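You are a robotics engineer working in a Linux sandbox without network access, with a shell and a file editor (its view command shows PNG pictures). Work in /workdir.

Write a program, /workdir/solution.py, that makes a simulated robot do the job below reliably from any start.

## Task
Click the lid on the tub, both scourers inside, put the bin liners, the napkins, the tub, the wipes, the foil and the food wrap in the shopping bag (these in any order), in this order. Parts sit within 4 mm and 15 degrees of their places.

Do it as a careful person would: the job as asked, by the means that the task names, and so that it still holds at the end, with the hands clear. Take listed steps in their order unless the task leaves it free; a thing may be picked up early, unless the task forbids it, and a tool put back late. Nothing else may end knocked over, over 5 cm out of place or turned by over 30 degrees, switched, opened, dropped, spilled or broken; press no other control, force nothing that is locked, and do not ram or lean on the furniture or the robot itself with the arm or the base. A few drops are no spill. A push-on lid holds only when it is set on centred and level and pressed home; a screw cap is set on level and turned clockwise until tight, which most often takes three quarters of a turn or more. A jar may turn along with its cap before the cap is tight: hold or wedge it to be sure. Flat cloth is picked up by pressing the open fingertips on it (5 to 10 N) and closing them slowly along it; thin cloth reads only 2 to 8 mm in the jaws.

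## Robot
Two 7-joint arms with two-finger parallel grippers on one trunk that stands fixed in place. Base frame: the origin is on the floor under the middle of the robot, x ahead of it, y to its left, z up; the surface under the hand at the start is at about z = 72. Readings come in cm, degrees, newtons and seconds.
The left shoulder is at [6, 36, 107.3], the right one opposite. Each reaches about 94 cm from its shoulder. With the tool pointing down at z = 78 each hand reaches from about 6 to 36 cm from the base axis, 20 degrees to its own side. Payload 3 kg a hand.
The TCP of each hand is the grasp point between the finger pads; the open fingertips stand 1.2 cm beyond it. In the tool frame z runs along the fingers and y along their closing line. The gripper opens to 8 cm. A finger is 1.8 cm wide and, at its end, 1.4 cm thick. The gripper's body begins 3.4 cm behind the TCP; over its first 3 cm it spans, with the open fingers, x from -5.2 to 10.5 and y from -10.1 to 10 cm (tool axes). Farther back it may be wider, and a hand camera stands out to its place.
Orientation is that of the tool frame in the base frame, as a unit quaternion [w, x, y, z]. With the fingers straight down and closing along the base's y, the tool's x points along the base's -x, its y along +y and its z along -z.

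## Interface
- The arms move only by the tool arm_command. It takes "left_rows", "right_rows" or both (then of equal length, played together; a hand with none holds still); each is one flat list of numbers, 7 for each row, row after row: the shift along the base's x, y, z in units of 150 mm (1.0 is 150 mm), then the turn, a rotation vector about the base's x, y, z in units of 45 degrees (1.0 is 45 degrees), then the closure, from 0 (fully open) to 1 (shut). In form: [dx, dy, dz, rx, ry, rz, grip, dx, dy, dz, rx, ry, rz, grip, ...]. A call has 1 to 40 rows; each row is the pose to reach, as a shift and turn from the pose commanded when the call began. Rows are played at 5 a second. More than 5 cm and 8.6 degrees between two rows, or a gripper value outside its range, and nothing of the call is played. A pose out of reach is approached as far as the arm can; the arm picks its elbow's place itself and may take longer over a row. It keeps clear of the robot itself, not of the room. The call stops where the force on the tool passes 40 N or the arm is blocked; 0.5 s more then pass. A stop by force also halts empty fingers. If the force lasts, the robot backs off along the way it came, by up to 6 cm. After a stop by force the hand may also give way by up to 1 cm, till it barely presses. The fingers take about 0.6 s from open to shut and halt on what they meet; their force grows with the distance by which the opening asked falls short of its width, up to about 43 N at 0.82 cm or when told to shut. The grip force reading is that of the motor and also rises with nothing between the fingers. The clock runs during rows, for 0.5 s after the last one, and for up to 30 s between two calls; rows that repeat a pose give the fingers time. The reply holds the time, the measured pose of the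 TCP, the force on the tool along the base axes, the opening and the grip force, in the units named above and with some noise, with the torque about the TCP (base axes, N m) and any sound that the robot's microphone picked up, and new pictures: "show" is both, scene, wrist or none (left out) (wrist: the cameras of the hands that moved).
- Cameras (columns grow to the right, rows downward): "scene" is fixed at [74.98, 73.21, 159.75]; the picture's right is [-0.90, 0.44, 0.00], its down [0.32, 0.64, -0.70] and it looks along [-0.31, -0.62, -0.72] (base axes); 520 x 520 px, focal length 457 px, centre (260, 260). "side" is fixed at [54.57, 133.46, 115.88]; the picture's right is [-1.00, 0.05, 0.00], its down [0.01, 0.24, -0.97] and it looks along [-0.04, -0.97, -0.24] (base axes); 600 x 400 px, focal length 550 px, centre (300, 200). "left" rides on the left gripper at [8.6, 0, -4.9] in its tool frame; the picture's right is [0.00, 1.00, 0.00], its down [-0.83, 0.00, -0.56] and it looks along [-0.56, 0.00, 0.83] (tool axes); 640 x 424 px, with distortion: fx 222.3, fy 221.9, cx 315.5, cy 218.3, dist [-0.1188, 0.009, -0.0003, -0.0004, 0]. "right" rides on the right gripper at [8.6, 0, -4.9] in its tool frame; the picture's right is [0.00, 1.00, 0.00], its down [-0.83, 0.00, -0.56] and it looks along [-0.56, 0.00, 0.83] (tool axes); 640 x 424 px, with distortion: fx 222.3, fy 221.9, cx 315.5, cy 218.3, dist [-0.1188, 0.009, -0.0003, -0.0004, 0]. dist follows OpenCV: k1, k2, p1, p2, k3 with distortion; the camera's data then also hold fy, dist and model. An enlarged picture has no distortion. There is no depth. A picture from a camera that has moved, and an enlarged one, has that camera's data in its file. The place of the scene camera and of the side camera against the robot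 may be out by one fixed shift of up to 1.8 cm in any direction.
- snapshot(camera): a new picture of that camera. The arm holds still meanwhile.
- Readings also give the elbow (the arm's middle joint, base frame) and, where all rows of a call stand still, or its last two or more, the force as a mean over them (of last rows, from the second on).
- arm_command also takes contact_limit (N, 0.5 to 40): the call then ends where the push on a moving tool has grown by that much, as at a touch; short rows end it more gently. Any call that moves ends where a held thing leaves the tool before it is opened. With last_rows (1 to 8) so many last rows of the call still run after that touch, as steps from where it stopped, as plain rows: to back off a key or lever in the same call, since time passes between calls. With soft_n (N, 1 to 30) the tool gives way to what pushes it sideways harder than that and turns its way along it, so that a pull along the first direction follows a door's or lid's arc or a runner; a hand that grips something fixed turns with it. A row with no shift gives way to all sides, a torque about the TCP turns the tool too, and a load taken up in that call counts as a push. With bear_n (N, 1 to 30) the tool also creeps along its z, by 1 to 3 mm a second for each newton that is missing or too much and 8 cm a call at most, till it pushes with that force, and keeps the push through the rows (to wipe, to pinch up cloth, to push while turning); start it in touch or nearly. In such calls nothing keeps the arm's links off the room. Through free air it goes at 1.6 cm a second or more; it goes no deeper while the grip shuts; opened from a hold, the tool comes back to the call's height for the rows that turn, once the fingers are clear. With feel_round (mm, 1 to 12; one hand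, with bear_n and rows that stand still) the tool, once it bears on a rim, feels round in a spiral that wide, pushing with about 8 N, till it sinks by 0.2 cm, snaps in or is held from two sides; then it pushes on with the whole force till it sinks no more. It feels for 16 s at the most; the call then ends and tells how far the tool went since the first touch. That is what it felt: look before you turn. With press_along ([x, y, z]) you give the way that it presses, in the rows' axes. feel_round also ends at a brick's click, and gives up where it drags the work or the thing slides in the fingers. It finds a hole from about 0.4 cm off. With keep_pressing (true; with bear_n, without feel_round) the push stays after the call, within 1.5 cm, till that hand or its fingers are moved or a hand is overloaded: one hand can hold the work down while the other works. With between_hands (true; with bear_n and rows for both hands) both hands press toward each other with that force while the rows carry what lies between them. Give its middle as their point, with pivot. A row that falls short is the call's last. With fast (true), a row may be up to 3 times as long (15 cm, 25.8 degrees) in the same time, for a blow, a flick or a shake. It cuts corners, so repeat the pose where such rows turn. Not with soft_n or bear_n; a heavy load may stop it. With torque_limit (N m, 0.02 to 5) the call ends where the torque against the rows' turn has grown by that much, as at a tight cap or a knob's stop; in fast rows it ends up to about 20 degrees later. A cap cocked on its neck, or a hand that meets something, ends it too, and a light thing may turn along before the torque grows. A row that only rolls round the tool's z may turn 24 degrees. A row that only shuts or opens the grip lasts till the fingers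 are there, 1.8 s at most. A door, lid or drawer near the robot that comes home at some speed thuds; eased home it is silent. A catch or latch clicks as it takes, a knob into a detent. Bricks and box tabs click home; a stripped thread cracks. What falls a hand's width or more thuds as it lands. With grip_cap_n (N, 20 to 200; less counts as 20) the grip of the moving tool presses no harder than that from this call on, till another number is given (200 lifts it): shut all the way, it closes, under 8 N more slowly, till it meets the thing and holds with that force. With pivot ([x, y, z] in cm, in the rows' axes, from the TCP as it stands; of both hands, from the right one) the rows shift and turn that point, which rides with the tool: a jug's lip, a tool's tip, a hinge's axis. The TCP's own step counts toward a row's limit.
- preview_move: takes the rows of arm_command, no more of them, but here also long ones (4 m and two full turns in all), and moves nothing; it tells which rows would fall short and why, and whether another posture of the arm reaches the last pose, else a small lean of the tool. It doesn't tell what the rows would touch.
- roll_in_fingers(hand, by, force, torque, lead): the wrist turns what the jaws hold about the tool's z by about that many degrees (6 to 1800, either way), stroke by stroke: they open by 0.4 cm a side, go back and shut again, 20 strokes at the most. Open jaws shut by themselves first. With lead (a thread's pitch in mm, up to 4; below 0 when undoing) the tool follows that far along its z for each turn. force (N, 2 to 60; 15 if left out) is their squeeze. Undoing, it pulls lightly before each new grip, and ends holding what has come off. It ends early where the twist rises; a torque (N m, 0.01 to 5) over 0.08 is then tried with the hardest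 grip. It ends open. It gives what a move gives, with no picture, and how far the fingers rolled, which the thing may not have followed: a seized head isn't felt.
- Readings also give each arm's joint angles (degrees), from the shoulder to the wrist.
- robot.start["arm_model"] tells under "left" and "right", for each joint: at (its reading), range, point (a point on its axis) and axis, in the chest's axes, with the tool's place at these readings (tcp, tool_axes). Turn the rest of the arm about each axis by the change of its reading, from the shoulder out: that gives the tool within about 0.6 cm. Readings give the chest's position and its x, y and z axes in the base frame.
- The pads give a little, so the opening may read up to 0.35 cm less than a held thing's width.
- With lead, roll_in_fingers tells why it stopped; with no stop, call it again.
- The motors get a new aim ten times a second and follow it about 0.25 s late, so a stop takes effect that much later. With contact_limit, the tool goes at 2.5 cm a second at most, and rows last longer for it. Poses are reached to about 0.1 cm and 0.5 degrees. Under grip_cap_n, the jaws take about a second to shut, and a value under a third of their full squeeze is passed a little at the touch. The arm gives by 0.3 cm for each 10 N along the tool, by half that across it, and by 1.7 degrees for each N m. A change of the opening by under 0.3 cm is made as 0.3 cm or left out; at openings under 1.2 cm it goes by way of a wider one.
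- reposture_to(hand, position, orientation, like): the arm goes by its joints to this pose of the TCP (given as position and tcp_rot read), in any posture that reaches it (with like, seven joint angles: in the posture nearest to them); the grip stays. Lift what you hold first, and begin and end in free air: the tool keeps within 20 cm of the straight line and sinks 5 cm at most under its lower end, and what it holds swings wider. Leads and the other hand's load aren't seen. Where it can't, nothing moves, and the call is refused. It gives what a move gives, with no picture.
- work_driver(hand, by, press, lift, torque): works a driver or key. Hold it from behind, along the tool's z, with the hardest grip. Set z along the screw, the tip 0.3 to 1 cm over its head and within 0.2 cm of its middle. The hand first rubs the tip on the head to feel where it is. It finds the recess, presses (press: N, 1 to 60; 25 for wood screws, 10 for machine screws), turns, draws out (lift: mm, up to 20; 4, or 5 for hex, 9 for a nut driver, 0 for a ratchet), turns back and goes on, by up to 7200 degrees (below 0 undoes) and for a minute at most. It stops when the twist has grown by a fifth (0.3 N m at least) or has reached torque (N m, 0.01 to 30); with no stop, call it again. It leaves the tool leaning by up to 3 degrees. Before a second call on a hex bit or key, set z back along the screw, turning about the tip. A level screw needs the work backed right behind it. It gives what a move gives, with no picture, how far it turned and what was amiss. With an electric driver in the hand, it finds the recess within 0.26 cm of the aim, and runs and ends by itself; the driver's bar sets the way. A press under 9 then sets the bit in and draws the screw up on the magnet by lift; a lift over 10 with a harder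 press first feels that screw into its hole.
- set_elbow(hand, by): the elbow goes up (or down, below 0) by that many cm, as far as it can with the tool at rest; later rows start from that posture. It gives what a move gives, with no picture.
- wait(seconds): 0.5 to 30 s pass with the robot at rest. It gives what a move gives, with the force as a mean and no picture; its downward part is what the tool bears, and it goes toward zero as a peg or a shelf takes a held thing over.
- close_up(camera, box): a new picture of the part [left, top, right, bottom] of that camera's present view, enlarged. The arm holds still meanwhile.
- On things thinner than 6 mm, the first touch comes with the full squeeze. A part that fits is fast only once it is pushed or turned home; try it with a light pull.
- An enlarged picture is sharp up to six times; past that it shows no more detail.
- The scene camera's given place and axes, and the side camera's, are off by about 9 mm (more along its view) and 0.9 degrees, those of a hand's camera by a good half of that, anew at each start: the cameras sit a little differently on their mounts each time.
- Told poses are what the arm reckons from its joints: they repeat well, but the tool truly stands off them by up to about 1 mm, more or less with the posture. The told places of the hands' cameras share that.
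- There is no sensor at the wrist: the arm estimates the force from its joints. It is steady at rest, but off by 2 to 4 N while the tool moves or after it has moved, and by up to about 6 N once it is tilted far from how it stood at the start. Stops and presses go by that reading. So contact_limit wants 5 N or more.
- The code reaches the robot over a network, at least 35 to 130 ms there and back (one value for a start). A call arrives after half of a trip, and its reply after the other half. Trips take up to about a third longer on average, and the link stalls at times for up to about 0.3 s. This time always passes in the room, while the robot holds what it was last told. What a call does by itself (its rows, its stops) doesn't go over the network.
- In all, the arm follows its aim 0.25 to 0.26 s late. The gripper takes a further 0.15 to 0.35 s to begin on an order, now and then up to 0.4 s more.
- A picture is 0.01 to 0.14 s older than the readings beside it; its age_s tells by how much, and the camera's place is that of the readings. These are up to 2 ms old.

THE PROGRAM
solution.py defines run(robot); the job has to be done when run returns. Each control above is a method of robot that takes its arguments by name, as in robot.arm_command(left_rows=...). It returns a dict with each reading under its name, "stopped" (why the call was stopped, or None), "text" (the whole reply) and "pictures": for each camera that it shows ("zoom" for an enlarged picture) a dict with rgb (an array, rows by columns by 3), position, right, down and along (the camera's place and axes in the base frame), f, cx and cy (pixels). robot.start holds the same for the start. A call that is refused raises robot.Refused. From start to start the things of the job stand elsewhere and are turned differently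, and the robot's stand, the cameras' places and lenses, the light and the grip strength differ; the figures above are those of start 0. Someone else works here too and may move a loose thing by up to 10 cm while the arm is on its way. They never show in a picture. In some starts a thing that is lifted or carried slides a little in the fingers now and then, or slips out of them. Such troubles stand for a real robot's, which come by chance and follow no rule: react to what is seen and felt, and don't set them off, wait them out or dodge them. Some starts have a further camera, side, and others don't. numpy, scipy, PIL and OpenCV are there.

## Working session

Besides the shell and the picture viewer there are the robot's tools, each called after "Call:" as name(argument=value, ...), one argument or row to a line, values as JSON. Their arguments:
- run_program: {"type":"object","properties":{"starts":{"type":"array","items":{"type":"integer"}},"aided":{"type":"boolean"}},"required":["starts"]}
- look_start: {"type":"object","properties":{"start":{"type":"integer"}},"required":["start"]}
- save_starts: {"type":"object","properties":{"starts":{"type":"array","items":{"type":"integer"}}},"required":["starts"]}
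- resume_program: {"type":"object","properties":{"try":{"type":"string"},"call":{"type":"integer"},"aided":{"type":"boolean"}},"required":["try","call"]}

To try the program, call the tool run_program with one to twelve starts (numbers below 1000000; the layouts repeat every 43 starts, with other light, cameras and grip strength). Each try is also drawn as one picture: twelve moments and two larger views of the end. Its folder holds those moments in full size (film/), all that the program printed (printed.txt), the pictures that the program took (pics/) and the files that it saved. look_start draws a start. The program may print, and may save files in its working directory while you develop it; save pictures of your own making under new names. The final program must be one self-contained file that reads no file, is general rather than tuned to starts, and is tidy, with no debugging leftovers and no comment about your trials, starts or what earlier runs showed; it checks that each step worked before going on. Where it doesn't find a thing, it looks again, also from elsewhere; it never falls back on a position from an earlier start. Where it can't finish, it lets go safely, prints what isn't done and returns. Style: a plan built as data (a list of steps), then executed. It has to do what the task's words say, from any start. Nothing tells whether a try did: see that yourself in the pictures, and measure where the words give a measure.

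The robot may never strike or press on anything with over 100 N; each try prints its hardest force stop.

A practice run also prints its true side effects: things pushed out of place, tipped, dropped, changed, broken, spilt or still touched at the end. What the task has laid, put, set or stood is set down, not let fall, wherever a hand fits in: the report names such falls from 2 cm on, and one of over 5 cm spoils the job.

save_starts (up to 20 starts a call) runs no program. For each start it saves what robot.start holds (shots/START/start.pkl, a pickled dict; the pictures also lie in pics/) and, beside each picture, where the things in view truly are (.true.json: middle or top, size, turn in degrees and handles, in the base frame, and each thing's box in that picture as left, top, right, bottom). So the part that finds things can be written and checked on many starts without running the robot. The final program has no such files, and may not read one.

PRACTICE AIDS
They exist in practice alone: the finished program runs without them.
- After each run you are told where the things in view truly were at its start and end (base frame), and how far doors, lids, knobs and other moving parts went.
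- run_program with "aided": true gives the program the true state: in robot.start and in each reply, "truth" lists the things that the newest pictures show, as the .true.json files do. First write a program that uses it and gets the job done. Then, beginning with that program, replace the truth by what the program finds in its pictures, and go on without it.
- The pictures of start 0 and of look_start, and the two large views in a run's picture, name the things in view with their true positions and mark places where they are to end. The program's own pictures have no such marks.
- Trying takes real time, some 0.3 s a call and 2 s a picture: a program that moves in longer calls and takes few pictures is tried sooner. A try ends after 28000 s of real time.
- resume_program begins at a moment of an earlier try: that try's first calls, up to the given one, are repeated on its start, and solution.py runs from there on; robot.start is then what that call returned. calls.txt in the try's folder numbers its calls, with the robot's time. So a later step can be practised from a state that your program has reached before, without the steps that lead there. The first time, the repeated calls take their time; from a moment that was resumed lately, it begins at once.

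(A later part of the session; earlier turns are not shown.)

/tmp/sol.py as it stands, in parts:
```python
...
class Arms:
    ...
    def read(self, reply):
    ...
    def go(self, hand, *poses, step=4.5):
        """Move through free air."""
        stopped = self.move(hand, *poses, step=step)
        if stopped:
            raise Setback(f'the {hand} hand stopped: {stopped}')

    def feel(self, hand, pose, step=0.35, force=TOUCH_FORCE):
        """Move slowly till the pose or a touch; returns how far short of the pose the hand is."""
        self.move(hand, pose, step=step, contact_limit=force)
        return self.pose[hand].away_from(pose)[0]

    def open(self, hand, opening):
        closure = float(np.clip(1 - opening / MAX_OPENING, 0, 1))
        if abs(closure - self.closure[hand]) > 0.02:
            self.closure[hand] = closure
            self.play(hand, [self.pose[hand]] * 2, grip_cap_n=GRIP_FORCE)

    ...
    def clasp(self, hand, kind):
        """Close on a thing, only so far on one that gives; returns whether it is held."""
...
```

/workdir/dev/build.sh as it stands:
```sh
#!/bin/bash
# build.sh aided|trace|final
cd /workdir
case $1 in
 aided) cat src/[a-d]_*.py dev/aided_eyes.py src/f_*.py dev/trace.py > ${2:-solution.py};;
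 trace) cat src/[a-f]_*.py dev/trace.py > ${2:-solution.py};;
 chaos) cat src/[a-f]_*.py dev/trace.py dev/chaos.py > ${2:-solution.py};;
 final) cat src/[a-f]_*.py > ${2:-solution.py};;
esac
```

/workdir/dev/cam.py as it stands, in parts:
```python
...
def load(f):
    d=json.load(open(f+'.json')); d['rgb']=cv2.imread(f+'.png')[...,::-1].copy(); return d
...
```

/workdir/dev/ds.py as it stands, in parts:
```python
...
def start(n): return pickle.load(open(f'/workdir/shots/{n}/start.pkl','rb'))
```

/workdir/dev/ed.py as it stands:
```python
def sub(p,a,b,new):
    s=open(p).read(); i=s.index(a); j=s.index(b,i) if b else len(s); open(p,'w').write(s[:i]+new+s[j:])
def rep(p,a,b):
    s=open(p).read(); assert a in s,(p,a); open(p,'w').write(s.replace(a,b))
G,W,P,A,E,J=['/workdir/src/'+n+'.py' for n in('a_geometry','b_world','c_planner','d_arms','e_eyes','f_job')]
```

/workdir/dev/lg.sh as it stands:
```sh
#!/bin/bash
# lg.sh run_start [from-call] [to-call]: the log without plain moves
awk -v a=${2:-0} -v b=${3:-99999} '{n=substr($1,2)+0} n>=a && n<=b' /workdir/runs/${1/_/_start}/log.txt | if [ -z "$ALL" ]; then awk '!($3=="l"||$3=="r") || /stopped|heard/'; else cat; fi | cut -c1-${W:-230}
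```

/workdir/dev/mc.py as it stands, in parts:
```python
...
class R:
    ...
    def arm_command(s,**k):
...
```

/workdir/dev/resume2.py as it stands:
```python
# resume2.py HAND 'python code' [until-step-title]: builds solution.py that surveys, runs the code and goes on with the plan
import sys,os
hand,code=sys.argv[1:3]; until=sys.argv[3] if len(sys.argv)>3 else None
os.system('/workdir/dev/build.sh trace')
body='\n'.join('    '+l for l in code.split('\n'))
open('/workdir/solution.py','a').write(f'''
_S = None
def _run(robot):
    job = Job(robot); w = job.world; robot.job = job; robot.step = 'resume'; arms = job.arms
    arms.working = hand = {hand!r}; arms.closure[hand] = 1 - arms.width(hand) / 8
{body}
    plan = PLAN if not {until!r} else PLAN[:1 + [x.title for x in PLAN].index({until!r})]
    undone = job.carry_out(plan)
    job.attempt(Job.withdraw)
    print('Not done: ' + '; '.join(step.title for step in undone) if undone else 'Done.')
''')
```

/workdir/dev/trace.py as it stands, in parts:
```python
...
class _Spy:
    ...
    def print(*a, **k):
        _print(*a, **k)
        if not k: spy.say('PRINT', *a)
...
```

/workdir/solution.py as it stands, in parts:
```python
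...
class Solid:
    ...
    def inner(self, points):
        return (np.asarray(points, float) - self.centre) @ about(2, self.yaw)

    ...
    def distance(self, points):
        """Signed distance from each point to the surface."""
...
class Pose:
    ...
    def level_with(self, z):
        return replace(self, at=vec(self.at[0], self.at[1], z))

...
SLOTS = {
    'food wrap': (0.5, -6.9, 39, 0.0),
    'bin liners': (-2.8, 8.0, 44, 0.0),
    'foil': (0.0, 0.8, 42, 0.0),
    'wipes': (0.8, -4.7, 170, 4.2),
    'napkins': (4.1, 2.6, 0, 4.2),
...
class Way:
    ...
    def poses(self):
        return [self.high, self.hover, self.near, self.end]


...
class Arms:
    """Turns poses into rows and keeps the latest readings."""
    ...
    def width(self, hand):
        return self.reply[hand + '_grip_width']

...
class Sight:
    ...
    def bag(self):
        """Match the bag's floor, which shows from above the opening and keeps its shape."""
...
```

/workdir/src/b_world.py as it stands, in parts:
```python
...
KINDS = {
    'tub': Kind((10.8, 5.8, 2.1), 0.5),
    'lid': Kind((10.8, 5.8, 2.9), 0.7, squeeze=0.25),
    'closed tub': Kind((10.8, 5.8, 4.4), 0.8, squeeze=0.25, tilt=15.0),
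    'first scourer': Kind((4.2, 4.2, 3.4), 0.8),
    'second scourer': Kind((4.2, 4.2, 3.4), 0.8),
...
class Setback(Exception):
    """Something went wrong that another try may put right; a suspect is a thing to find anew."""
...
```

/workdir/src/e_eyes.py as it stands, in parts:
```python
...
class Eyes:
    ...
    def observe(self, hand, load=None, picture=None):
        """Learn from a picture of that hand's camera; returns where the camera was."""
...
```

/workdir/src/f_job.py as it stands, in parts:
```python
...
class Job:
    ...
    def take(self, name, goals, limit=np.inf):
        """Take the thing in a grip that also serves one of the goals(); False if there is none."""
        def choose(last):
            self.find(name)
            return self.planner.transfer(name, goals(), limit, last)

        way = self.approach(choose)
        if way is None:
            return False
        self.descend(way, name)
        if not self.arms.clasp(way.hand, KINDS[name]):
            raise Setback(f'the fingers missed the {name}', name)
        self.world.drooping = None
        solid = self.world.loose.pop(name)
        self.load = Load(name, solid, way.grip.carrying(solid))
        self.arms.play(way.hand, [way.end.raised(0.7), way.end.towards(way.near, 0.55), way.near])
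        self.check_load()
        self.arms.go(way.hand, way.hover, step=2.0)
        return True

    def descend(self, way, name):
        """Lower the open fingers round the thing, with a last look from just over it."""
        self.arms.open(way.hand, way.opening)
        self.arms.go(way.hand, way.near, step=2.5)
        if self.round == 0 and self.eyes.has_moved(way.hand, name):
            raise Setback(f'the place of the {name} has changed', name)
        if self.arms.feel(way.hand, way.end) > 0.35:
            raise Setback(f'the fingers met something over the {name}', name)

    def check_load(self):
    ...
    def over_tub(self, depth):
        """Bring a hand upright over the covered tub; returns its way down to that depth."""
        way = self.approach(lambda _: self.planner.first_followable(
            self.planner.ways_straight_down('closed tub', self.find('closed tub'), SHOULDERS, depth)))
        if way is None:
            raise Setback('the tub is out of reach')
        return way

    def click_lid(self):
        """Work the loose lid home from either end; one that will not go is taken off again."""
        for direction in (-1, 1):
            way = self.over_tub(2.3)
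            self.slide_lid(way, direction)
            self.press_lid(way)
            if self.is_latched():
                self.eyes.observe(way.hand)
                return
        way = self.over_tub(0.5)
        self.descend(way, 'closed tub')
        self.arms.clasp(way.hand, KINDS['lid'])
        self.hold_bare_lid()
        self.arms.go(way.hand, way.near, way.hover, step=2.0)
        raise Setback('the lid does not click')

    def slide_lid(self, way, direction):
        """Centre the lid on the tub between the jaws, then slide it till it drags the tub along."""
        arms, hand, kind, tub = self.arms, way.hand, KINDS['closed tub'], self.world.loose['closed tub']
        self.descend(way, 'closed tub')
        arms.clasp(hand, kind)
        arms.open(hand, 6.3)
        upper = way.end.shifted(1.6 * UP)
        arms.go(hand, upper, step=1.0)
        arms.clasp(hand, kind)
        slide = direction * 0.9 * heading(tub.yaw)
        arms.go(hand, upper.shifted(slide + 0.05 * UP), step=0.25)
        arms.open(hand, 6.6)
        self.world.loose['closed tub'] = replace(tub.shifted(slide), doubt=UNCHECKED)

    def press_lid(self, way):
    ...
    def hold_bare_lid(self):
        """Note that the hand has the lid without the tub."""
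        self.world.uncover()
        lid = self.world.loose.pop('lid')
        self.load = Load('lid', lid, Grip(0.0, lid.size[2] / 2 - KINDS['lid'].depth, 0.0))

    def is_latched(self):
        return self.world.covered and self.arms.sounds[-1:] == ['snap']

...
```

```bash
cd /workdir; ALL=1 W=200 dev/lg.sh 088_1007 | sed -E 's/ q \[[^]]*\]//' | sed -n 18,62p; python3 - <<'EOF'
import pickle
S=pickle.load(open('/workdir/runs/088_start1007/shots.pkl','rb'))
for s in S[-8:]:
    print(s['n'],[(q['name'],q['centre'],q['yaw'],q['tilt'],q['foot_top_z']) for q in s['truth'] if 'tub' in q['name']])
EOF
```

```text
#17 t=168.4 l 6 [59.48, 37.98, 98.08] F [-0.9, 1.4, -1.2] w 7.99 ff 0.1 
#18 t=168.4 seen 0.9s closed t (59.4,38.1,4) d0.24 e1.06!!; bin line (48.0,49.6,161) d0.25 e0.19  
#20 t=171.4 l 6 [59.46, 38.17, 81.21] F [-0.2, 2.9, -1.4] w 7.99 ff 0.1 
#21 t=171.4 seen 2.4s closed t (59.4,38.2,4) d0.17 e1.16!!  
#23 t=174.9 l 1 [59.39, 38.01, 81.38] F [0.2, 3.6, -1.7] w 7.99 ff 0.0 
#24 t=176.2 l 3 [59.45, 38.11, 77.68] F [-0.9, 1.2, 1.2] w 7.99 ff 0.1 
#25 t=176.2 LASTLOOK closed tub | merit 0.59 seen 1.00 doubt 0.17 shift 0.09
#26 t=179.9 l 12 [59.42, 38.1, 74.97] F [-1.7, 1.2, -0.3] w 7.99 ff 0.0 {'contact_limit': 8} stopped in row 12 (left hand): the force on the tool changed by as muc
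#26 t=179.9 PRINT Setback: the fingers met something over the closed tub
#26 t=179.9 ===== recover []
#27 t=182.8 l 11 [59.36, 38.12, 98.04] F [1.1, 1.1, -0.8] w 7.99 ff 0.1 
#28 t=182.8 seen 1.1s closed t (59.5,38.1,182) d0.24 e0.98!!; bin line (48.0,49.7,161) d0.25 e0.15  
#28 t=182.8 ===== click_lid []
#30 t=184.9 l 1 [59.64, 38.08, 97.96] F [-0.6, 1.0, -0.2] w 7.99 ff 0.0 
#31 t=184.9 seen 0.8s closed t (59.5,38.1,183) d0.24 e0.98!!; bin line (48.0,49.7,161) d0.25 e0.14  
#33 t=187.9 l 6 [59.48, 38.06, 81.27] F [1.3, 1.8, 0.2] w 7.99 ff 0.0 
#34 t=187.9 seen 1.7s closed t (59.4,38.2,183) d0.17 e1.12!!  
#36 t=190.8 l 1 [59.61, 38.06, 81.3] F [0.5, 1.6, -0.8] w 7.99 ff 0.1 
#37 t=192.0 l 3 [59.43, 38.15, 77.77] F [-1.0, 1.6, -0.6] w 7.99 ff 0.0 
#38 t=195.0 l 12 [59.52, 38.18, 74.92] F [1.7, 2.4, -0.1] w 7.99 ff 0.0 {'contact_limit': 8} stopped in row 12 (left hand): the force on the tool changed by as muc
#38 t=195.0 PRINT Setback: the fingers met something over the closed tub
#38 t=195.0 ===== recover []
#39 t=197.8 l 11 [59.42, 38.01, 97.99] F [0.6, 0.4, -2.2] w 7.99 ff 0.0 
#40 t=197.8 seen 0.5s closed t (59.5,38.1,183) d0.24 e1.01!!  
#40 t=197.8 ===== click_lid []
#42 t=199.5 l 1 [59.51, 38.15, 97.95] F [0.5, 0.8, -1.3] w 7.99 ff 0.2 
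#43 t=199.5 seen 0.3s closed t (59.5,38.1,184) d0.24 e1.01!!  
#45 t=202.7 l 6 [59.6, 37.99, 81.34] F [1.2, 1.7, -0.3] w 7.99 ff 0.1 
#46 t=202.7 seen 1.6s closed t (59.5,38.2,184) d0.17 e1.11!!  
#48 t=206.2 l 1 [59.45, 38.13, 81.32] F [2.1, 1.5, -0.1] w 7.99 ff 0.1 
#49 t=207.5 l 3 [59.46, 38.2, 77.71] F [0.9, 2.8, 0.4] w 7.99 ff 0.1 
#50 t=210.4 l 12 [59.52, 38.15, 74.85] F [0.3, 2.1, 0.8] w 7.99 ff 0.1 {'contact_limit': 8} stopped in row 11 (left hand): the force on the tool changed by as much
#50 t=210.4 PRINT Setback: the fingers met something over the closed tub
#50 t=210.4 ===== recover []
#51 t=213.2 l 11 [59.45, 38.1, 97.97] F [0.5, 1.5, -1.3] w 7.99 ff 0.0 
#52 t=213.2 seen 0.5s closed t (59.6,38.2,183) d0.24 e0.93!!  
#52 t=213.2 ===== click_lid []
#54 t=214.9 l 1 [59.56, 38.12, 97.97] F [-0.1, 1.6, -1.6] w 7.99 ff 0.1 
#55 t=214.9 seen 0.3s closed t (59.5,38.1,184) d0.24 e0.96!!  
#57 t=217.3 l 6 [59.47, 38.25, 81.33] F [0.6, 1.6, 0.4] w 7.99 ff 0.1 
#58 t=217.3 seen 1.7s closed t (59.5,38.2,183) d0.17 e1.06!!  
#60 t=220.1 l 1 [59.61, 38.09, 81.33] F [0.2, 1.5, 0.3] w 7.99 ff 0.1 
#61 t=221.4 l 3 [59.36, 38.2, 77.69] F [-0.2, 0.1, -0.3] w 7.99 ff 0.1 
#62 t=224.5 l 12 [59.53, 38.26, 74.81] F [2.6, 0.0, -0.9] w 7.99 ff 0.1 {'contact_limit': 8} stopped in row 12 (left hand): the force on the tool changed by as muc
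#62 t=224.5 PRINT Setback: the fingers met something over the closed tub
46 [('tub', [60.4, 37.6, 73.0], 4.0, 0, [72.0, 74.1]), ('tub lid', [59.0, 38.4, 75.5], 4.0, 23, [72.0, 79.0])]
52 [('tub', [60.3, 37.6, 73.0], 4.0, 0, [72.0, 74.1]), ('tub lid', [59.0, 38.4, 75.5], 4.0, 22, [72.1, 79.0])]
55 [('tub', [60.3, 37.6, 73.0], 4.0, 0, [72.0, 74.1]), ('tub lid', [59.0, 38.4, 75.5], 4.0, 22, [72.1, 79.0])]
58 [('tub', [60.3, 37.6, 73.0], 4.0, 0, [72.0, 74.1]), ('tub lid', [59.0, 38.4, 75.5], 4.0, 22, [72.1, 79.0])]
64 [('tub', [60.3, 37.7, 73.0], 4.0, 0, [72.0, 74.1]), ('tub lid', [59.1, 38.5, 75.5], 4.0, 22, [72.1, 78.9])]
67 [('tub', [60.3, 37.7, 73.0], 4.0, 0, [72.0, 74.1]), ('tub lid', [59.1, 38.5, 75.5], 4.0, 22, [72.1, 78.9])]
70 [('tub', [60.3, 37.7, 73.0], 4.0, 0, [72.0, 74.1]), ('tub lid', [59.1, 38.5, 75.5], 4.0, 22, [72.1, 78.9])]
76 [('tub', [59.8, 38.5, 73.0], 6.0, 0, [72.0, 74.1]), ('tub lid', [58.9, 39.3, 75.4], 6.0, 19, [72.3, 78.4])]
```

```bash
cd /workdir; cat > /tmp/p2.py <<'EOF'
exec(open('/workdir/dev/ed.py').read())
rep(J,"""        self.descend(way, name)
        if not self.arms.clasp(""","""        if not self.descend(way, name):
            raise Setback(f'the hand met something over the {name}', name)
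        if not self.arms.clasp(""")
rep(J,'''"""Lower the open fingers round the thing, with a last look from just over it."""''',
      '''"""Lower the open fingers round the thing, after a last look; returns whether nothing was in the way."""''')
rep(J,"""        if self.arms.feel(way.hand, way.end) > 0.35:
            raise Setback(f'the fingers met something over the {name}', name)
""","""        return self.arms.feel(way.hand, way.end) < 0.35
""")
sub(J,"    def click_lid(self):","    def slide_lid(",'''    def click_lid(self):
        """Work the loose lid home from either end; one that lies askew or will not go is taken off again."""
        for direction in (-1, 1):
            way = self.over_tub(2.3)
            if not self.descend(way, 'closed tub'):
                self.arms.go(way.hand, way.near, way.hover, step=2.5)
                break
            self.slide_lid(way, direction)
            self.press_lid(way)
            if self.is_latched():
                self.eyes.observe(way.hand)
                return
        way = self.over_tub(0.5)
        if not self.descend(way, 'closed tub') or not self.arms.clasp(way.hand, KINDS['lid']):
            raise Setback('the fingers missed the loose lid', 'closed tub')
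        self.hold_bare_lid()
        self.arms.go(way.hand, way.near, way.hover, step=2.0)
        raise Setback('the lid does not click')

''')
rep(J,"""        self.descend(way, 'closed tub')
        arms.clasp(hand, kind)
        arms.open(hand, 6.3)""","""        arms.clasp(hand, kind)
        arms.open(hand, 6.3)""")
EOF
python3 /tmp/p2.py; python3 dev/resume2.py left "w.covered = True; w.seated = dict(zip(SCOURERS, (1, -1))); w.loose['closed tub'] = KINDS['closed tub'].at(60.4, 37.6, 4)
arms.leave(); arms.open(hand, 8.0); job.attempt(Job.survey)" "click the lid home"
```

```text
(no output)
```

Call:
resume_program(
  try="086_start1007",
  call=113,
  aided=true,
)

```text
start 1007: the program ran to its end; ended at 287 s after 107 calls; force stops 0; side effects: none; picture: runs/089_start1007/film.png
truly, at the start (base frame, cm): tub middle [60.7, 37.8, 73.0], turned 3.0 degrees; steel scourer middle [45.9, 40.1, 73.7], turned -108.0 degrees; steel scourer middle [46.6, 24.4, 73.7], turned 115.0 degrees; tub lid middle [68.0, 16.0, 73.4], turned -17.0 degrees; bin liners middle [48.0, 49.8, 74.6], turned -109.0 degrees; shopping bag middle [47.4, 1.0, 79.2]; napkins middle [67.0, -13.0, 74.1], turned 151.0 degrees; wipes middle [63.4, -40.2, 73.6], turned -93.0 degrees; foil middle [39.7, -31.8, 74.1], turned -84.0 degrees; food wrap middle [49.3, -26.9, 74.1], turned 7.0 degrees
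truly, at the end (base frame, cm): tub middle [59.0, 37.7, 73.0], turned 4.0 degrees; steel scourer middle [56.6, 37.7, 74.1], turned -142.0 degrees; steel scourer middle [61.4, 37.9, 74.1], turned 36.0 degrees; tub lid middle [59.0, 37.7, 74.9], turned 4.0 degrees; bin liners middle [48.0, 49.8, 74.6], turned -109.0 degrees; shopping bag middle [47.4, 1.0, 79.3]; napkins middle [67.0, -13.0, 74.1], turned 151.0 degrees; wipes middle [63.4, -40.2, 73.6], turned -93.0 degrees; foil middle [39.7, -31.8, 74.1], turned -84.0 degrees; food wrap middle [49.3, -26.9, 74.1], turned 7.0 degrees
Setback: the lid does not click
Done.
end 286.7
```

```bash
cd /workdir; python3 dev/resume2.py right "w.covered = True; w.seated = dict(zip(SCOURERS, (1, -1))); arms.sounds = ['snap']
arms.leave(); arms.open(hand, 8.0)
_u = Eyes.update_things; Eyes.update_things = lambda *a: None; job.attempt(Job.survey); Eyes.update_things = _u
for n in ('food wrap', 'bin liners', 'foil'):
    x, y, yaw, h = SLOTS[n]; w.packed[n] = replace(KINDS[n].at(x, y, yaw), centre=vec(x, y, -9 + .3 + KINDS[n].size[2] / 2))
w.lose('wipes', w.from_bag(KINDS['wipes'].at(0.8, -4.7, 170))); w.drooping = []
job.look_into_bag(lambda: all(p.doubt < 1 for p in w.packed.values()))"
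```

```text
(no output)
```

Call:
resume_program(
  try="086_start1011",
  call=287,
  aided=true,
)

```text
start 1011: the program ran to its end; ended at 553 s after 167 calls; force stops 0; side effects: none; picture: runs/090_start1011/film.png
truly, at the start (base frame, cm): tub middle [35.9, 21.6, 73.0], turned -102.0 degrees; steel scourer middle [57.0, 29.9, 73.7], turned -77.0 degrees; steel scourer middle [32.2, 35.4, 73.7], turned 72.0 degrees; tub lid middle [47.6, 27.1, 73.4], turned -110.0 degrees; bin liners middle [63.3, 13.3, 74.6], turned 153.0 degrees; shopping bag middle [42.4, -4.0, 79.2]; napkins middle [53.4, -24.1, 74.1], turned 8.0 degrees; wipes middle [67.0, -41.3, 73.6], turned -176.0 degrees; foil middle [32.0, -41.0, 74.1], turned 94.0 degrees; food wrap middle [42.3, -39.3, 74.1], turned 179.0 degrees
truly, at the end (base frame, cm): tub middle [44.1, -5.1, 81.0], turned -141.0 degrees; steel scourer middle [42.2, -6.8, 82.0], turned -62.0 degrees; steel scourer middle [46.0, -3.8, 82.1], turned -62.0 degrees; tub lid middle [44.2, -5.2, 82.8], turned -141.0 degrees; bin liners middle [38.7, 4.0, 74.6], turned -46.0 degrees; shopping bag middle [41.7, -3.9, 79.3]; napkins middle [45.1, -0.6, 78.3]; wipes middle [42.3, -8.7, 77.8]; foil middle [41.1, -2.6, 74.1], turned -140.0 degrees; food wrap middle [42.0, -11.4, 74.2], turned 129.0 degrees
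Done.
end 553.3
```

```bash
cd /workdir; ALL=1 W=190 dev/lg.sh 090_1011 | sed -E 's/ q \[[^]]*\]//' | awk '/put_in_bag \[.wipes/{p=1} /put_in_bag \[.napkins/{p=0} p'
```

```text
#28 t=393.2 ===== put_in_bag ['wipes']
#30 t=393.2 transfer 0.0s wipes right c1.6 [42.1 -8.7 78.5] y-2 p15 r0 o6.6 0.0 step[-0.1  1.4]
#31 t=397.3 r 9 [42.05, -7.4, 98.04] F [0.6, -2.0, 0.9] w 8.0 ff 0.1 
#32 t=397.3 seen 0.6s wipes (42.0,-8.5,-2) d0.22 e0.08; @food wr (42.1,-11.4,39) d0.55 e0.09; @bin lin (38.8,3.8,44) d0.26 e0.20; @foil (41.5,-3.2,42) d0.35 e0.14  
#34 t=397.3 transfer 0.0s wipes right c1.4 [42.  -8.5 78.5] y-2 p15 r0 o6.6 0.0 step[-0.1  1.3]
#35 t=399.8 r 5 [41.93, -7.14, 85.44] F [1.0, -0.2, 0.5] w 8.0 ff 0.1 
#36 t=399.8 seen 0.7s wipes (42.0,-8.4,-2) d0.16 e0.09; @bin lin (38.7,3.8,45) d0.20 e0.20  
#38 t=399.8 transfer 0.0s wipes right c1.3 [42.  -8.4 78.5] y-2 p15 r0 o6.6 0.0 step[-0.1  1.3]
#39 t=402.1 r 1 [41.98, -7.19, 85.54] F [0.6, 0.1, -0.4] w 8.0 ff 0.0 
#40 t=403.5 r 2 [41.95, -7.1, 85.54] F [0.1, -0.7, -0.4] w 6.59 ff 0.0 
#41 t=404.7 r 3 [42.0, -8.47, 81.99] F [1.3, 0.4, 0.2] w 6.59 ff 0.0 
#42 t=404.7 LASTLOOK wipes | merit 0.75 seen 1.00 doubt 0.14 shift 0.02
#43 t=407.5 r 11 [42.09, -8.42, 78.5] F [1.1, -0.7, 1.0] w 6.59 ff 0.1 {'contact_limit': 8}
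#44 t=408.5 r 2 [42.09, -8.44, 78.53] F [1.4, -0.1, -0.1] w 6.3 ff 0.1 
#45 t=409.8 r 2 [42.08, -8.44, 78.52] F [1.3, -0.1, -0.1] w 4.75 ff 1.4 
#46 t=411.0 r 2 [42.08, -8.44, 78.52] F [1.3, 0.0, 0.1] w 4.41 ff 3.8 
#47 t=412.2 r 3 [42.03, -8.44, 81.95] F [0.8, -0.3, -1.0] w 4.41 ff 4.2 
#48 t=413.3 r 3 [41.96, -7.26, 85.48] F [0.4, -1.1, -2.2] w 4.41 ff 3.8 
#49 t=413.3 placement 0.0s wipes right c0.6 [42.6 -8.8 78.5] y170 p15 r0 o6.6 0.0 step[-0.2  1.4]
#50 t=414.9 r 5 [41.95, -7.16, 98.01] F [0.9, 0.6, -1.7] w 4.41 ff 3.9 
#51 t=420.0 r 22 [42.29, -7.38, 98.02] F [-0.1, 0.0, -1.0] w 4.41 ff 3.5 
#52 t=421.4 r 4 [42.34, -7.37, 98.01] F [1.4, -0.9, -0.8] w 4.41 ff 3.8 
#53 t=421.4 seen 0.1s   
#54 t=421.4 placement 0.0s wipes right c0.3 [42.6 -8.8 78.5] y170 p15 r0 o6.6 0.0 step[-0.2  1.4]
#55 t=422.4 r 1 [42.34, -7.38, 97.98] F [1.2, -1.0, -1.2] w 4.41 ff 3.8 
#56 t=425.1 r 11 [42.61, -8.88, 80.01] F [0.8, -1.1, 0.2] w 4.41 ff 4.2 
#57 t=428.1 r 10 [42.56, -8.78, 78.29] F [0.3, -1.8, 3.7] w 4.41 ff 4.2 {'contact_limit': 8} stopped in row 10 (right hand): the force on the tool changed b
#58 t=430.3 r 2 [42.52, -8.79, 78.34] F [0.7, -2.2, 0.6] w 6.61 ff 0.1 
#59 t=431.5 r 3 [42.63, -8.85, 80.35] F [0.9, 0.3, -0.3] w 6.61 ff 0.1 
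#60 t=432.4 r 2 [42.39, -7.47, 81.51] F [0.2, -1.3, 0.0] w 6.61 ff 0.1 
#61 t=434.2 r 6 [42.32, -7.46, 98.02] F [1.0, -1.2, -0.1] w 6.61 ff 0.1 
#62 t=434.2 seen 0.3s @food wr (42.1,-11.4,39) d0.48 e0.08; @bin lin (39.7,3.0,41) d0.27 e1.41!!; @foil (41.4,-3.1,42) d0.35 e0.35; @wipes (42.6,-8.6,172) d0.22 e0.25  
#63 t=434.2 viewpoint 0.0s right [ 39.9  -4.1 112.1] y180 p0 r0
#64 t=436.2 r 5 [39.93, -4.05, 112.07] F [-0.1, -0.6, -0.1] w 6.61 ff 0.1 
#65 t=436.2 seen 0.4s @bin lin (39.8,3.1,41) d0.27 e1.47!!; @foil (41.4,-2.9,41) d0.35 e0.17; bag (41.8,-4.0,0) d0.30 e0.82!!  droop []
```

```bash
cd /workdir; cat > dev/chaos2.py <<'EOF'


# ---- development only: CHAOS, lets go of the load over or inside the bag
class _Chaos:
    count = Counter(); rng = None; plan = {}
_play0 = Arms.play
def _play(self, hand, poses, **o):
    job, C = self.robot.job, _Chaos
    if job.load and not o and poses and not C.count[job.load.name] and job.load.name not in _SPARED:
        C.rng = C.rng or np.random.default_rng(int(abs(self.robot.start['left_position'][0]) * 1000) + int(self.robot.start['pictures']['left']['rgb'].sum()) % 1000)
        name = job.load.name
        if name not in C.plan: C.plan[name] = C.rng.integers(0, 22) if name in SLOTS else C.rng.integers(0, 3)
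        over = [i for i, p in enumerate(poses) if job.world.bag.distance(p.level_with(80).at) < -6]
        if C.plan[name] < len(over):
            n = over[C.plan[name]]; C.count[name] += 1; poses = (poses + poses[-1:] * 3)[:n + 1]; poses += poses[-1:] * 3
            rows = self.rows(hand, poses); self.closure[hand] = c = max(0.0, 1 - (self.width(hand) + 2.0) / 8)
            for i in range(max(n - 1, 0), len(poses)): rows[hand + '_rows'][7 * i + 6] = c
            self.read(self.robot.arm_command(**rows)); print('CHAOS', name, job.world.bag.inner(poses[n].at).round())
            return 'the held thing left the tool'
        C.plan[name] -= len(over)
    return _play0(self, hand, poses, **o)
Arms.play = _play
EOF
cat src/[a-f]_*.py dev/trace.py dev/chaos2.py > solution.py; echo "_SPARED = ('closed tub',)" >> solution.py
```

```text
(no output)
```

Call:
run_program(
  starts=[3,7,13,18,22,30],
  aided=true,
)

```text
start 3: the program ran to its end; ended at 658 s after 516 calls; force stops 0; side effects: shop liners was dropped, not set down; shop napkins was dropped, not set down; shop wipes was dropped, not set down; shop foil was dropped, not set down; bin liners was let fall 18 cm into its place; napkins was let fall 19 cm into its place; picture: runs/091_start3/film.png
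truly, at the start (base frame, cm): tub middle [54.2, 21.0, 73.0], turned -43.0 degrees; steel scourer middle [55.7, 37.4, 73.7], turned 162.0 degrees; steel scourer middle [78.1, 24.3, 73.7], turned 59.0 degrees; tub lid middle [39.7, 34.4, 73.4], turned -147.0 degrees; bin liners middle [71.6, 6.5, 74.6], turned -115.0 degrees; shopping bag middle [47.4, -9.0, 79.2]; napkins middle [64.8, -20.5, 74.1], turned -85.0 degrees; wipes middle [69.2, -47.8, 73.6], turned 65.0 degrees; foil middle [37.1, -40.0, 74.1], turned -81.0 degrees; food wrap middle [46.1, -36.2, 74.1], turned -180.0 degrees
truly, at the end (base frame, cm): tub middle [46.9, -7.4, 79.2], turned -136.0 degrees; steel scourer middle [47.8, -4.8, 79.0], turned 42.0 degrees; steel scourer middle [44.3, -8.3, 79.0], turned 70.0 degrees; tub lid middle [45.6, -6.1, 79.2], turned 44.0 degrees; bin liners middle [44.7, -1.4, 74.6], turned 135.0 degrees; shopping bag middle [47.2, -8.9, 79.3]; napkins middle [53.5, -11.9, 76.6]; wipes middle [52.6, -19.7, 73.6]; foil middle [46.1, -7.8, 74.1], turned -140.0 degrees; food wrap middle [45.7, -13.8, 74.1], turned -49.0 degrees
CHAOS food wrap [ 0. -6. -4.]
Setback: the right hand stopped: the held thing left the tool
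CHAOS bin liners [-1.  5. 16.]
Setback: the left hand stopped: the held thing left the tool
CHAOS foil [-2. -0. -1.]
Setback: the right hand stopped: the held thing left the tool
CHAOS wipes [ 4. -9. 17.]
Setback: the right hand stopped: the held thing left the tool
Setback: no sign of the wipes, lost over the bag, on the table: counted as in the bag
CHAOS napkins [ 3.  2. 17.]
Setback: the right hand stopped: the held thing left the tool
Fallen into the bag, where no hand gets at it: the napkins
Set down in the bag, but not to be made out there: the closed tub
Done.
end 658.0

start 7: the program ran to its end; ended at 1432 s after 1144 calls; force stops 0; side effects: none; picture: runs/091_start7/film.png
truly, at the start (base frame, cm): tub middle [39.6, 16.6, 73.0], turned 133.0 degrees; steel scourer middle [39.3, 40.6, 73.7], turned 142.0 degrees; steel scourer middle [51.7, 19.4, 73.7], turned -32.0 degrees; tub lid middle [64.1, 24.3, 73.4], turned -30.0 degrees; bin liners middle [70.2, 10.3, 74.6], turned 49.0 degrees; shopping bag middle [47.4, -9.0, 79.2]; napkins middle [72.4, -26.4, 74.1], turned 104.0 degrees; wipes middle [57.4, -50.0, 73.6], turned -111.0 degrees; foil middle [36.5, -38.9, 74.1], turned -92.0 degrees; food wrap middle [46.1, -40.9, 74.1], turned 2.0 degrees
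truly, at the end (base frame, cm): tub middle [41.4, 21.1, 73.0], turned 102.0 degrees; steel scourer middle [40.9, 23.4, 74.1], turned 23.0 degrees; steel scourer middle [42.0, 18.7, 74.5], turned 12.0 degrees; tub lid middle [52.1, 21.8, 73.4], turned -90.0 degrees; bin liners middle [70.2, 10.3, 74.6], turned 49.0 degrees; shopping bag middle [47.4, -9.0, 79.2]; napkins middle [72.4, -26.4, 74.1], turned 104.0 degrees; wipes middle [57.4, -50.0, 73.6], turned -111.0 degrees; foil middle [36.5, -38.9, 74.1], turned -92.0 degrees; food wrap middle [46.1, -40.9, 74.1], turned 2.0 degrees
Setback: the tub is out of reach
Setback: the tub is out of reach
Setback: the tub is out of reach
Setback: no sign of the second scourer on the table
Setback: the lid does not click
Setback: the lid does not click
Setback: the lid does not click
Setback: a scourer is not in its pocket
Setback: the lid does not click
Setback: the lid does not click
Setback: the lid does not click
Setback: the lid does not click
Setback: the lid does not click
Setback: the lid does not click
Not done: set the lid on the tub; click the lid home; fold the handles out of the way; bag the food wrap; bag the bin liners; bag the foil; bag the wipes; bag the napkins; bag the closed tub
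end 1432.3

start 13: the program ran to its end; ended at 558 s after 434 calls; force stops 0; side effects: shop liners was dropped, not set down; shop foil was dropped, not set down; bin liners was let fall 7 cm into its place; foil was let fall 21 cm into its place; picture: runs/091_start13/film.png
truly, at the start (base frame, cm): tub middle [55.5, 19.7, 73.0], turned -29.0 degrees; steel scourer middle [41.7, 16.4, 73.7], turned 20.0 degrees; steel scourer middle [56.0, 39.9, 73.7], turned -85.0 degrees; tub lid middle [45.2, 33.5, 73.4], turned -9.0 degrees; bin liners middle [75.2, 20.1, 74.6], turned -157.0 degrees; shopping bag middle [52.4, -4.0, 79.2]; napkins middle [67.8, -33.1, 74.1], turned -118.0 degrees; wipes middle [65.3, -49.1, 73.6], turned 130.0 degrees; foil middle [42.1, -40.0, 74.1], turned -93.0 degrees; food wrap middle [52.5, -39.9, 74.1], turned -167.0 degrees
truly, at the end (base frame, cm): tub middle [53.3, -4.6, 81.1], turned 40.0 degrees; steel scourer middle [55.1, -3.3, 82.3], turned 148.0 degrees; steel scourer middle [51.4, -6.4, 81.9], turned 51.0 degrees; tub lid middle [53.3, -4.8, 82.9], turned 40.0 degrees; bin liners middle [47.8, 4.5, 74.6], turned 135.0 degrees; shopping bag middle [51.5, -4.0, 79.3]; napkins middle [55.4, -0.6, 78.3]; wipes middle [51.9, -8.9, 77.8]; foil middle [50.1, -5.9, 74.1], turned -141.0 degrees; food wrap middle [52.8, -11.9, 74.2], turned -50.0 degrees
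CHAOS bin liners [-2.  7. -0.]
Setback: the left hand stopped: the held thing left the tool
CHAOS foil [-1. -1. 17.]
Setback: the right hand stopped: the held thing left the tool
Fallen into the bag, where no hand gets at it: the foil
CHAOS wipes [ 1. -4.  0.]
Setback: the right hand stopped: the held thing left the tool
Done.
end 558.0

start 18: the program ran to its end; ended at 548 s after 422 calls; force stops 0; side effects: shop liners was dropped, not set down; shop foil was dropped, not set down; shop wrap was dropped, not set down; bin liners was let fall 11 cm into its place; foil was let fall 23 cm into its place; food wrap was let fall 13 cm into its place; picture: runs/091_start18/film.png
truly, at the start (base frame, cm): tub middle [60.7, 37.8, 73.0], turned 3.0 degrees; steel scourer middle [45.9, 40.1, 73.7], turned -108.0 degrees; steel scourer middle [46.6, 24.4, 73.7], turned 115.0 degrees; tub lid middle [68.0, 16.0, 73.4], turned -17.0 degrees; bin liners middle [48.0, 49.8, 74.6], turned -109.0 degrees; shopping bag middle [47.4, 1.0, 79.2]; napkins middle [67.0, -13.0, 74.1], turned 151.0 degrees; wipes middle [63.4, -40.2, 73.6], turned -93.0 degrees; foil middle [39.7, -31.8, 74.1], turned -84.0 degrees; food wrap middle [49.3, -26.9, 74.1], turned 7.0 degrees
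truly, at the end (base frame, cm): tub middle [48.7, 0.6, 81.0], turned 42.0 degrees; steel scourer middle [46.9, -1.3, 81.8], turned -104.0 degrees; steel scourer middle [50.5, 2.0, 82.1], turned 76.0 degrees; tub lid middle [48.8, 0.4, 82.8], turned 42.0 degrees; bin liners middle [41.0, 11.6, 74.6], turned 133.0 degrees; shopping bag middle [46.7, 1.0, 79.3]; napkins middle [50.8, 5.4, 78.3]; wipes middle [47.4, -3.4, 77.8]; foil middle [46.3, 2.5, 74.1], turned -138.0 degrees; food wrap middle [48.3, -6.5, 74.2], turned -50.0 degrees
CHAOS food wrap [ 0. -4.  3.]
Setback: the right hand stopped: the held thing left the tool
Fallen into the bag, where no hand gets at it: the food wrap
CHAOS bin liners [-3.  8.  2.]
Setback: the left hand stopped: the held thing left the tool
Fallen into the bag, where no hand gets at it: the bin liners
CHAOS foil [ 0.  1. 17.]
Setback: the left hand stopped: the held thing left the tool
CHAOS napkins [3. 3. 2.]
Setback: the right hand stopped: the held thing left the tool
Setback: the left hand stopped: stopped in row 3 (left hand): the held thing left the tool; the commanded pose is now the measured one
Done.
end 547.7

start 22: the program ran to its end; ended at 515 s after 435 calls; force stops 0; side effects: shop wrap was dropped, not set down; bin liners was let fall 5 cm into its place; food wrap was let fall 6 cm into its place; picture: runs/091_start22/film.png
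truly, at the start (base frame, cm): tub middle [35.9, 21.6, 73.0], turned -102.0 degrees; steel scourer middle [57.0, 29.9, 73.7], turned -77.0 degrees; steel scourer middle [32.2, 35.4, 73.7], turned 72.0 degrees; tub lid middle [47.6, 27.1, 73.4], turned -110.0 degrees; bin liners middle [63.3, 13.3, 74.6], turned 153.0 degrees; shopping bag middle [42.4, -4.0, 79.2]; napkins middle [53.4, -24.1, 74.1], turned 8.0 degrees; wipes middle [67.0, -41.3, 73.6], turned -176.0 degrees; foil middle [32.0, -41.0, 74.1], turned 94.0 degrees; food wrap middle [42.3, -39.3, 74.1], turned 179.0 degrees
truly, at the end (base frame, cm): tub middle [44.5, -4.8, 81.0], turned -141.0 degrees; steel scourer middle [42.7, -6.6, 82.1], turned -152.0 degrees; steel scourer middle [46.6, -3.6, 82.0], turned -63.0 degrees; tub lid middle [44.7, -5.1, 82.8], turned -141.0 degrees; bin liners middle [38.7, 4.0, 74.6], turned -45.0 degrees; shopping bag middle [41.7, -4.0, 79.3]; napkins middle [45.4, -1.3, 78.2]; wipes middle [42.4, -9.1, 77.8]; foil middle [40.8, -2.9, 74.1], turned 43.0 degrees; food wrap middle [41.4, -11.3, 74.2], turned 129.0 degrees
CHAOS food wrap [ 0. -5.  0.]
Setback: the right hand stopped: the held thing left the tool
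CHAOS bin liners [-3.  8. -3.]
Setback: the left hand stopped: the held thing left the tool
Done.
end 515.0

start 30: the program ran to its end; ended at 601 s after 462 calls; force stops 0; side effects: shop wrap was dropped, not set down; food wrap was let fall 15 cm into its place; picture: runs/091_start30/film.png
truly, at the start (base frame, cm): tub middle [51.7, -1.5, 73.0], turned 8.0 degrees; steel scourer middle [47.1, 9.3, 73.7], turned -84.0 degrees; steel scourer middle [49.3, 22.5, 73.7], turned -108.0 degrees; tub lid middle [59.4, 17.9, 73.4], turned -9.0 degrees; bin liners middle [79.7, -10.6, 74.6], turned 95.0 degrees; shopping bag middle [52.5, -24.0, 79.2]; napkins middle [83.3, -39.8, 74.1], turned 166.0 degrees; wipes middle [73.3, -68.4, 73.6], turned -36.0 degrees; foil middle [43.2, -56.4, 74.1], turned -97.0 degrees; food wrap middle [60.7, -54.3, 74.1], turned -175.0 degrees
truly, at the end (base frame, cm): tub middle [62.0, -25.4, 76.9], turned -5.0 degrees; steel scourer middle [64.7, -25.9, 76.4], turned -92.0 degrees; steel scourer middle [60.6, -25.5, 79.0], turned -70.0 degrees; tub lid middle [62.9, -25.8, 78.4], turned -5.0 degrees; bin liners middle [49.9, -15.4, 74.6], turned -48.0 degrees; shopping bag middle [53.6, -23.5, 79.4]; napkins middle [59.1, -20.8, 76.5]; wipes middle [52.9, -29.3, 77.8]; foil middle [52.1, -21.4, 74.2], turned -130.0 degrees; food wrap middle [52.5, -30.7, 74.2], turned 127.0 degrees
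CHAOS food wrap [ 0. -5.  6.]
Setback: the right hand stopped: the held thing left the tool
CHAOS wipes [ 1. -4.  0.]
Setback: the right hand stopped: the held thing left the tool
CHAOS napkins [ 4.  2. 11.]
Setback: the right hand stopped: the held thing left the tool
Setback: the hand met something over the napkins
Fallen into the bag, where no hand gets at it: the napkins
Set down in the bag, but not to be made out there: the closed tub
Done.
end 600.9
```

```bash
cd /workdir; W=210 dev/lg.sh 091_7 0 230 | sed -E 's/ q \[[^]]*\]//' | grep -v "preview\|viewpoint" | sed -n 8,90p
```

```text
#13 t=18.8 transfer 0.4s first scourer left c0.4 [39.2 41.1 74.6] y-0 p0 r0 o6.8 0.0 step[0. 0.]
#15 t=23.2 seen 1.5s first sc (39.3,41.0,-3) d0.24 e0.35; tub (39.8,16.8,134) d0.32 e0.28  
#17 t=23.2 transfer 0.4s first scourer left c0.3 [39.3 41.  74.6] y-0 p0 r0 o6.8 0.0 step[0. 0.]
#19 t=27.1 seen 1.1s first sc (39.4,40.8,-2) d0.17 e0.22; second s (51.6,19.8,-3) d0.34 e0.39  
#21 t=27.1 transfer 0.4s first scourer left c0.2 [39.4 40.8 74.6] y0 p0 r0 o6.8 0.0 step[0. 0.]
#25 t=32.4 LASTLOOK first scourer | merit 0.88 seen 1.00 doubt 0.15 shift 0.19
#30 t=39.9 placement 0.2s first scourer left c0.2 [38.2 18.5 75.5] y-46 p0 r0 o6.8 0.0 step[0. 0.]
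#32 t=42.4 seen 1.0s second s (51.7,19.8,-4) d0.34 e0.35  
#33 t=42.4 placement 0.2s first scourer left c0.0 [38.2 18.5 75.5] y-46 p0 r0 o6.8 0.0 step[0. 0.]
#36 t=48.2 l 7 [38.16, 18.52, 75.96] F [-1.1, 2.3, 0.0] w 4.07 ff 22.5 {'contact_limit': 8} stopped in row 7 (left hand): the force on the tool changed by as much as was asked; th
#40 t=52.2 seen 0.8s tub (39.7,16.7,134) d0.19 e0.01 {'first scourer': 1} 
#40 t=52.2 ===== seat_scourer [2]
#42 t=52.2 transfer 1.4s second scourer left c1.4 [51.7 19.8 74.6] y-30 p-28 r0 o6.8 0.0 step[0. 0.]
#44 t=56.7 seen 1.6s lid (64.1,24.5,151) d0.41 e0.18; bin line (70.3,10.8,145) d0.49 e0.48; second s (51.6,19.4,-7) d0.18 e0.09 {'first scourer': 1} 
#46 t=56.7 transfer 0.2s second scourer left c1.3 [51.6 19.4 74.6] y-30 p-28 r0 o6.8 0.0 step[0. 0.]
#49 t=60.7 LASTLOOK second scourer | merit 0.82 seen 1.00 doubt 0.21 shift 0.15
#54 t=68.0 placement 0.0s second scourer None
#54 t=68.0 PRINT Setback: the tub is out of reach
#54 t=68.0 ===== recover []
#54 t=68.0 free_spots 2.8s second scourer ('left', 'right') 80
#55 t=68.0 placement 0.1s second scourer left c0.1 [52.1 21.3 74.6] y-30 p-28 r0 o6.8 0.0 step[0. 0.]
#57 t=71.8 seen 1.2s lid (64.0,24.4,151) d0.41 e0.18 {'first scourer': 1} 
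#58 t=71.8 placement 0.1s second scourer left c0.1 [52.1 21.3 74.6] y-30 p-28 r0 o6.8 0.0 step[0. 0.]
#65 t=82.2 seen 1.5s lid (64.0,24.4,151) d0.41 e0.13; bin line (70.3,10.8,146) d0.49 e0.55; second s (52.1,21.2,147) d0.18 e0.19 {'first scourer': 1} 
#68 t=87.1 seen 1.5s lid (63.9,24.4,151) d0.31 e0.20; bin line (70.2,10.7,144) d0.44 e0.44 {'first scourer': 1} 
#68 t=87.1 ===== seat_scourer [2]
#70 t=87.1 transfer 1.1s second scourer left c1.4 [52.1 21.1 74.6] y-30 p-28 r0 o6.8 0.0 step[0. 0.]
#72 t=90.9 seen 0.2s bin line (70.1,10.7,143) d0.44 e0.41; second s (52.1,21.1,146) d0.18 e0.19 {'first scourer': 1} 
#74 t=90.9 transfer 0.1s second scourer left c1.4 [52.1 21.1 74.6] y-30 p-28 r0 o6.8 0.0 step[0. 0.]
#76 t=94.0 seen 1.4s bin line (70.2,10.7,144) d0.44 e0.45; second s (52.1,21.2,146) d0.18 e0.12 {'first scourer': 1} 
#78 t=94.0 transfer 0.1s second scourer left c1.3 [52.1 21.2 74.6] y-30 p-28 r0 o6.8 0.0 step[0. 0.]
#86 t=106.5 placement 0.0s second scourer None
#86 t=106.5 PRINT Setback: the tub is out of reach
#86 t=106.5 ===== recover []
#86 t=106.5 free_spots 2.8s second scourer ('left', 'right') 80
#87 t=106.5 placement 0.1s second scourer left c0.0 [52.1 21.3 74.6] y-30 p-28 r0 o6.8 0.0 step[0. 0.]
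#89 t=110.3 seen 1.2s  {'first scourer': 1} 
#90 t=110.3 placement 0.1s second scourer left c0.0 [52.1 21.3 74.6] y-30 p-28 r0 o6.8 0.0 step[0. 0.]
#97 t=120.5 seen 1.1s second s (52.1,21.3,153) d0.18 e0.12 {'first scourer': 1} 
#100 t=125.2 seen 0.2s bin line (70.1,10.7,143) d0.44 e0.44; second s (52.1,21.2,153) d0.18 e0.10 {'first scourer': 1} 
#100 t=125.2 ===== seat_scourer [2]
#102 t=125.2 transfer 1.2s second scourer left c1.4 [52.1 21.2 74.6] y-30 p-28 r0 o6.8 0.0 step[0. 0.]
#104 t=128.0 seen 1.0s lid (63.9,24.4,151) d0.31 e0.19; bin line (70.1,10.7,143) d0.44 e0.40; second s (52.2,21.2,153) d0.18 e0.13 {'first scourer': 1} 
#106 t=128.0 transfer 0.1s second scourer left c1.4 [52.2 21.2 74.6] y-30 p-28 r0 o6.8 0.0 step[0. 0.]
#108 t=131.6 seen 1.4s lid (64.0,24.3,151) d0.31 e0.11; second s (52.1,21.2,154) d0.17 e0.15 {'first scourer': 1} 
#112 t=131.6 transfer 0.1s second scourer left c1.4 [52.1 21.2 74.6] y-60 p-28 r0 o6.8 0.0 step[0. 0.]
#114 t=135.4 seen 1.3s second s (52.1,21.2,153) d0.17 e0.15 {'first scourer': 1} 
#116 t=135.4 transfer 0.1s second scourer left c1.4 [52.1 21.2 74.6] y-60 p-28 r0 o6.8 0.0 step[0. 0.]
#124 t=148.1 placement 0.0s second scourer left c0.3 [41.4 15.  75.5] y-46 p-28 r0 o6.8 0.0 step[0. 0.]
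#127 t=151.3 seen 0.1s lid (64.0,24.4,151) d0.31 e0.13; bin line (70.0,10.7,143) d0.44 e0.44 {'first scourer': 1} 
#128 t=151.3 placement 0.0s second scourer left c0.3 [41.4 15.  75.5] y-46 p-28 r0 o6.8 0.0 step[0. 0.]
#130 t=154.4 seen 0.9s tub (39.7,16.7,134) d0.19 e0.04 {'first scourer': 1} 
#131 t=154.4 placement 0.0s second scourer None
#131 t=154.4 PRINT Setback: the tub is out of reach
#131 t=154.4 ===== recover []
#131 t=154.4 free_spots 2.4s second scourer ('left', 'right') 80
#132 t=154.4 placement 0.1s second scourer left c0.5 [48.1 21.3 74.6] y-30 p-28 r0 o6.8 0.0 step[0. 0.]
#134 t=159.4 seen 1.2s  {'first scourer': 1} 
#135 t=159.4 placement 0.0s second scourer left c0.4 [48.1 21.3 74.6] y-30 p-28 r0 o6.8 0.0 step[0. 0.]
#142 t=168.4 seen 1.3s second s LOST {'first scourer': 1} 
#145 t=175.1 seen 0.5s  {'first scourer': 1} 
#145 t=175.1 ===== seat_scourer [2]
#148 t=177.9 seen 0.3s bin line (70.1,10.8,144) d0.44 e0.48; second s (39.3,30.9,9) d0.28 e0.20 {'first scourer': 1} 
#152 t=186.7 REPOSTURE left [17.1, -19.2, -2.5, 122.9, -1.0, 76.5, 15.1] None
#153 t=186.7 transfer 1.4s second scourer left c1.7 [39.3 30.9 74.6] y-90 p-28 r0 o6.8 0.0 step[0. 0.]
#155 t=190.4 seen 0.7s second s (39.2,30.6,12) d0.23 e0.10 {'first scourer': 1} 
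#157 t=190.4 transfer 0.2s second scourer left c1.5 [39.2 30.6 74.6] y-90 p-28 r0 o6.8 0.0 step[0. 0.]
#159 t=193.3 seen 0.6s second s (39.2,30.4,12) d0.18 e0.26 {'first scourer': 1} 
#161 t=193.3 transfer 0.2s second scourer left c1.4 [39.2 30.4 74.6] y-90 p-28 r0 o6.8 0.0 step[0. 0.]
#169 t=204.9 placement 0.0s second scourer left c0.3 [41.3 15.  75.5] y-46 p-28 r0 o6.8 0.0 step[0. 0.]
#172 t=209.1 seen 0.1s bin line (70.1,10.8,143) d0.44 e0.51 {'first scourer': 1} 
#173 t=209.1 placement 0.0s second scourer left c0.2 [41.3 15.  75.5] y-46 p-28 r0 o6.8 0.0 step[0. 0.]
#175 t=211.8 seen 1.0s tub (39.6,16.7,134) d0.19 e0.07 {'first scourer': 1} 
#176 t=211.8 placement 0.0s second scourer left c0.1 [41.2 14.9 75.5] y-46 p-28 r0 o6.8 0.0 step[0. 0.]
#183 t=220.4 seen 0.8s tub (39.5,16.7,134) d0.19 e0.13; second s (40.3,15.4,3) d0.17 e1.08!! {'first scourer': 1} 
#183 t=220.4 ===== seat_scourer [2]
#187 t=225.4 seen 0.1s tub (39.6,16.6,134) d0.29 e0.03 {'first scourer': 1, 'second scourer': -1} 
#187 t=225.4 free_spots 2.4s tub ('left', 'right') 80
#189 t=225.4 transfer 0.4s tub left c0.6 [38.8 17.5 73.6] y-46 p0 r0 o8.0 -1.2 step[0. 0.]
#192 t=231.4 seen 0.1s tub (39.6,16.7,134) d0.25 e0.07 {'first scourer': 1, 'second scourer': -1} 
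#194 t=231.4 transfer 0.2s tub left c0.6 [38.8 17.5 73.6] y-46 p0 r0 o8.0 -1.2 step[0. 0.]
#196 t=233.7 seen 0.4s tub (39.6,16.6,134) d0.17 e0.05 {'first scourer': 1, 'second scourer': -1} 
#198 t=233.7 transfer 0.2s tub left c0.5 [38.7 17.5 73.6] y-46 p0 r0 o8.0 -1.2 step[0. 0.]
```

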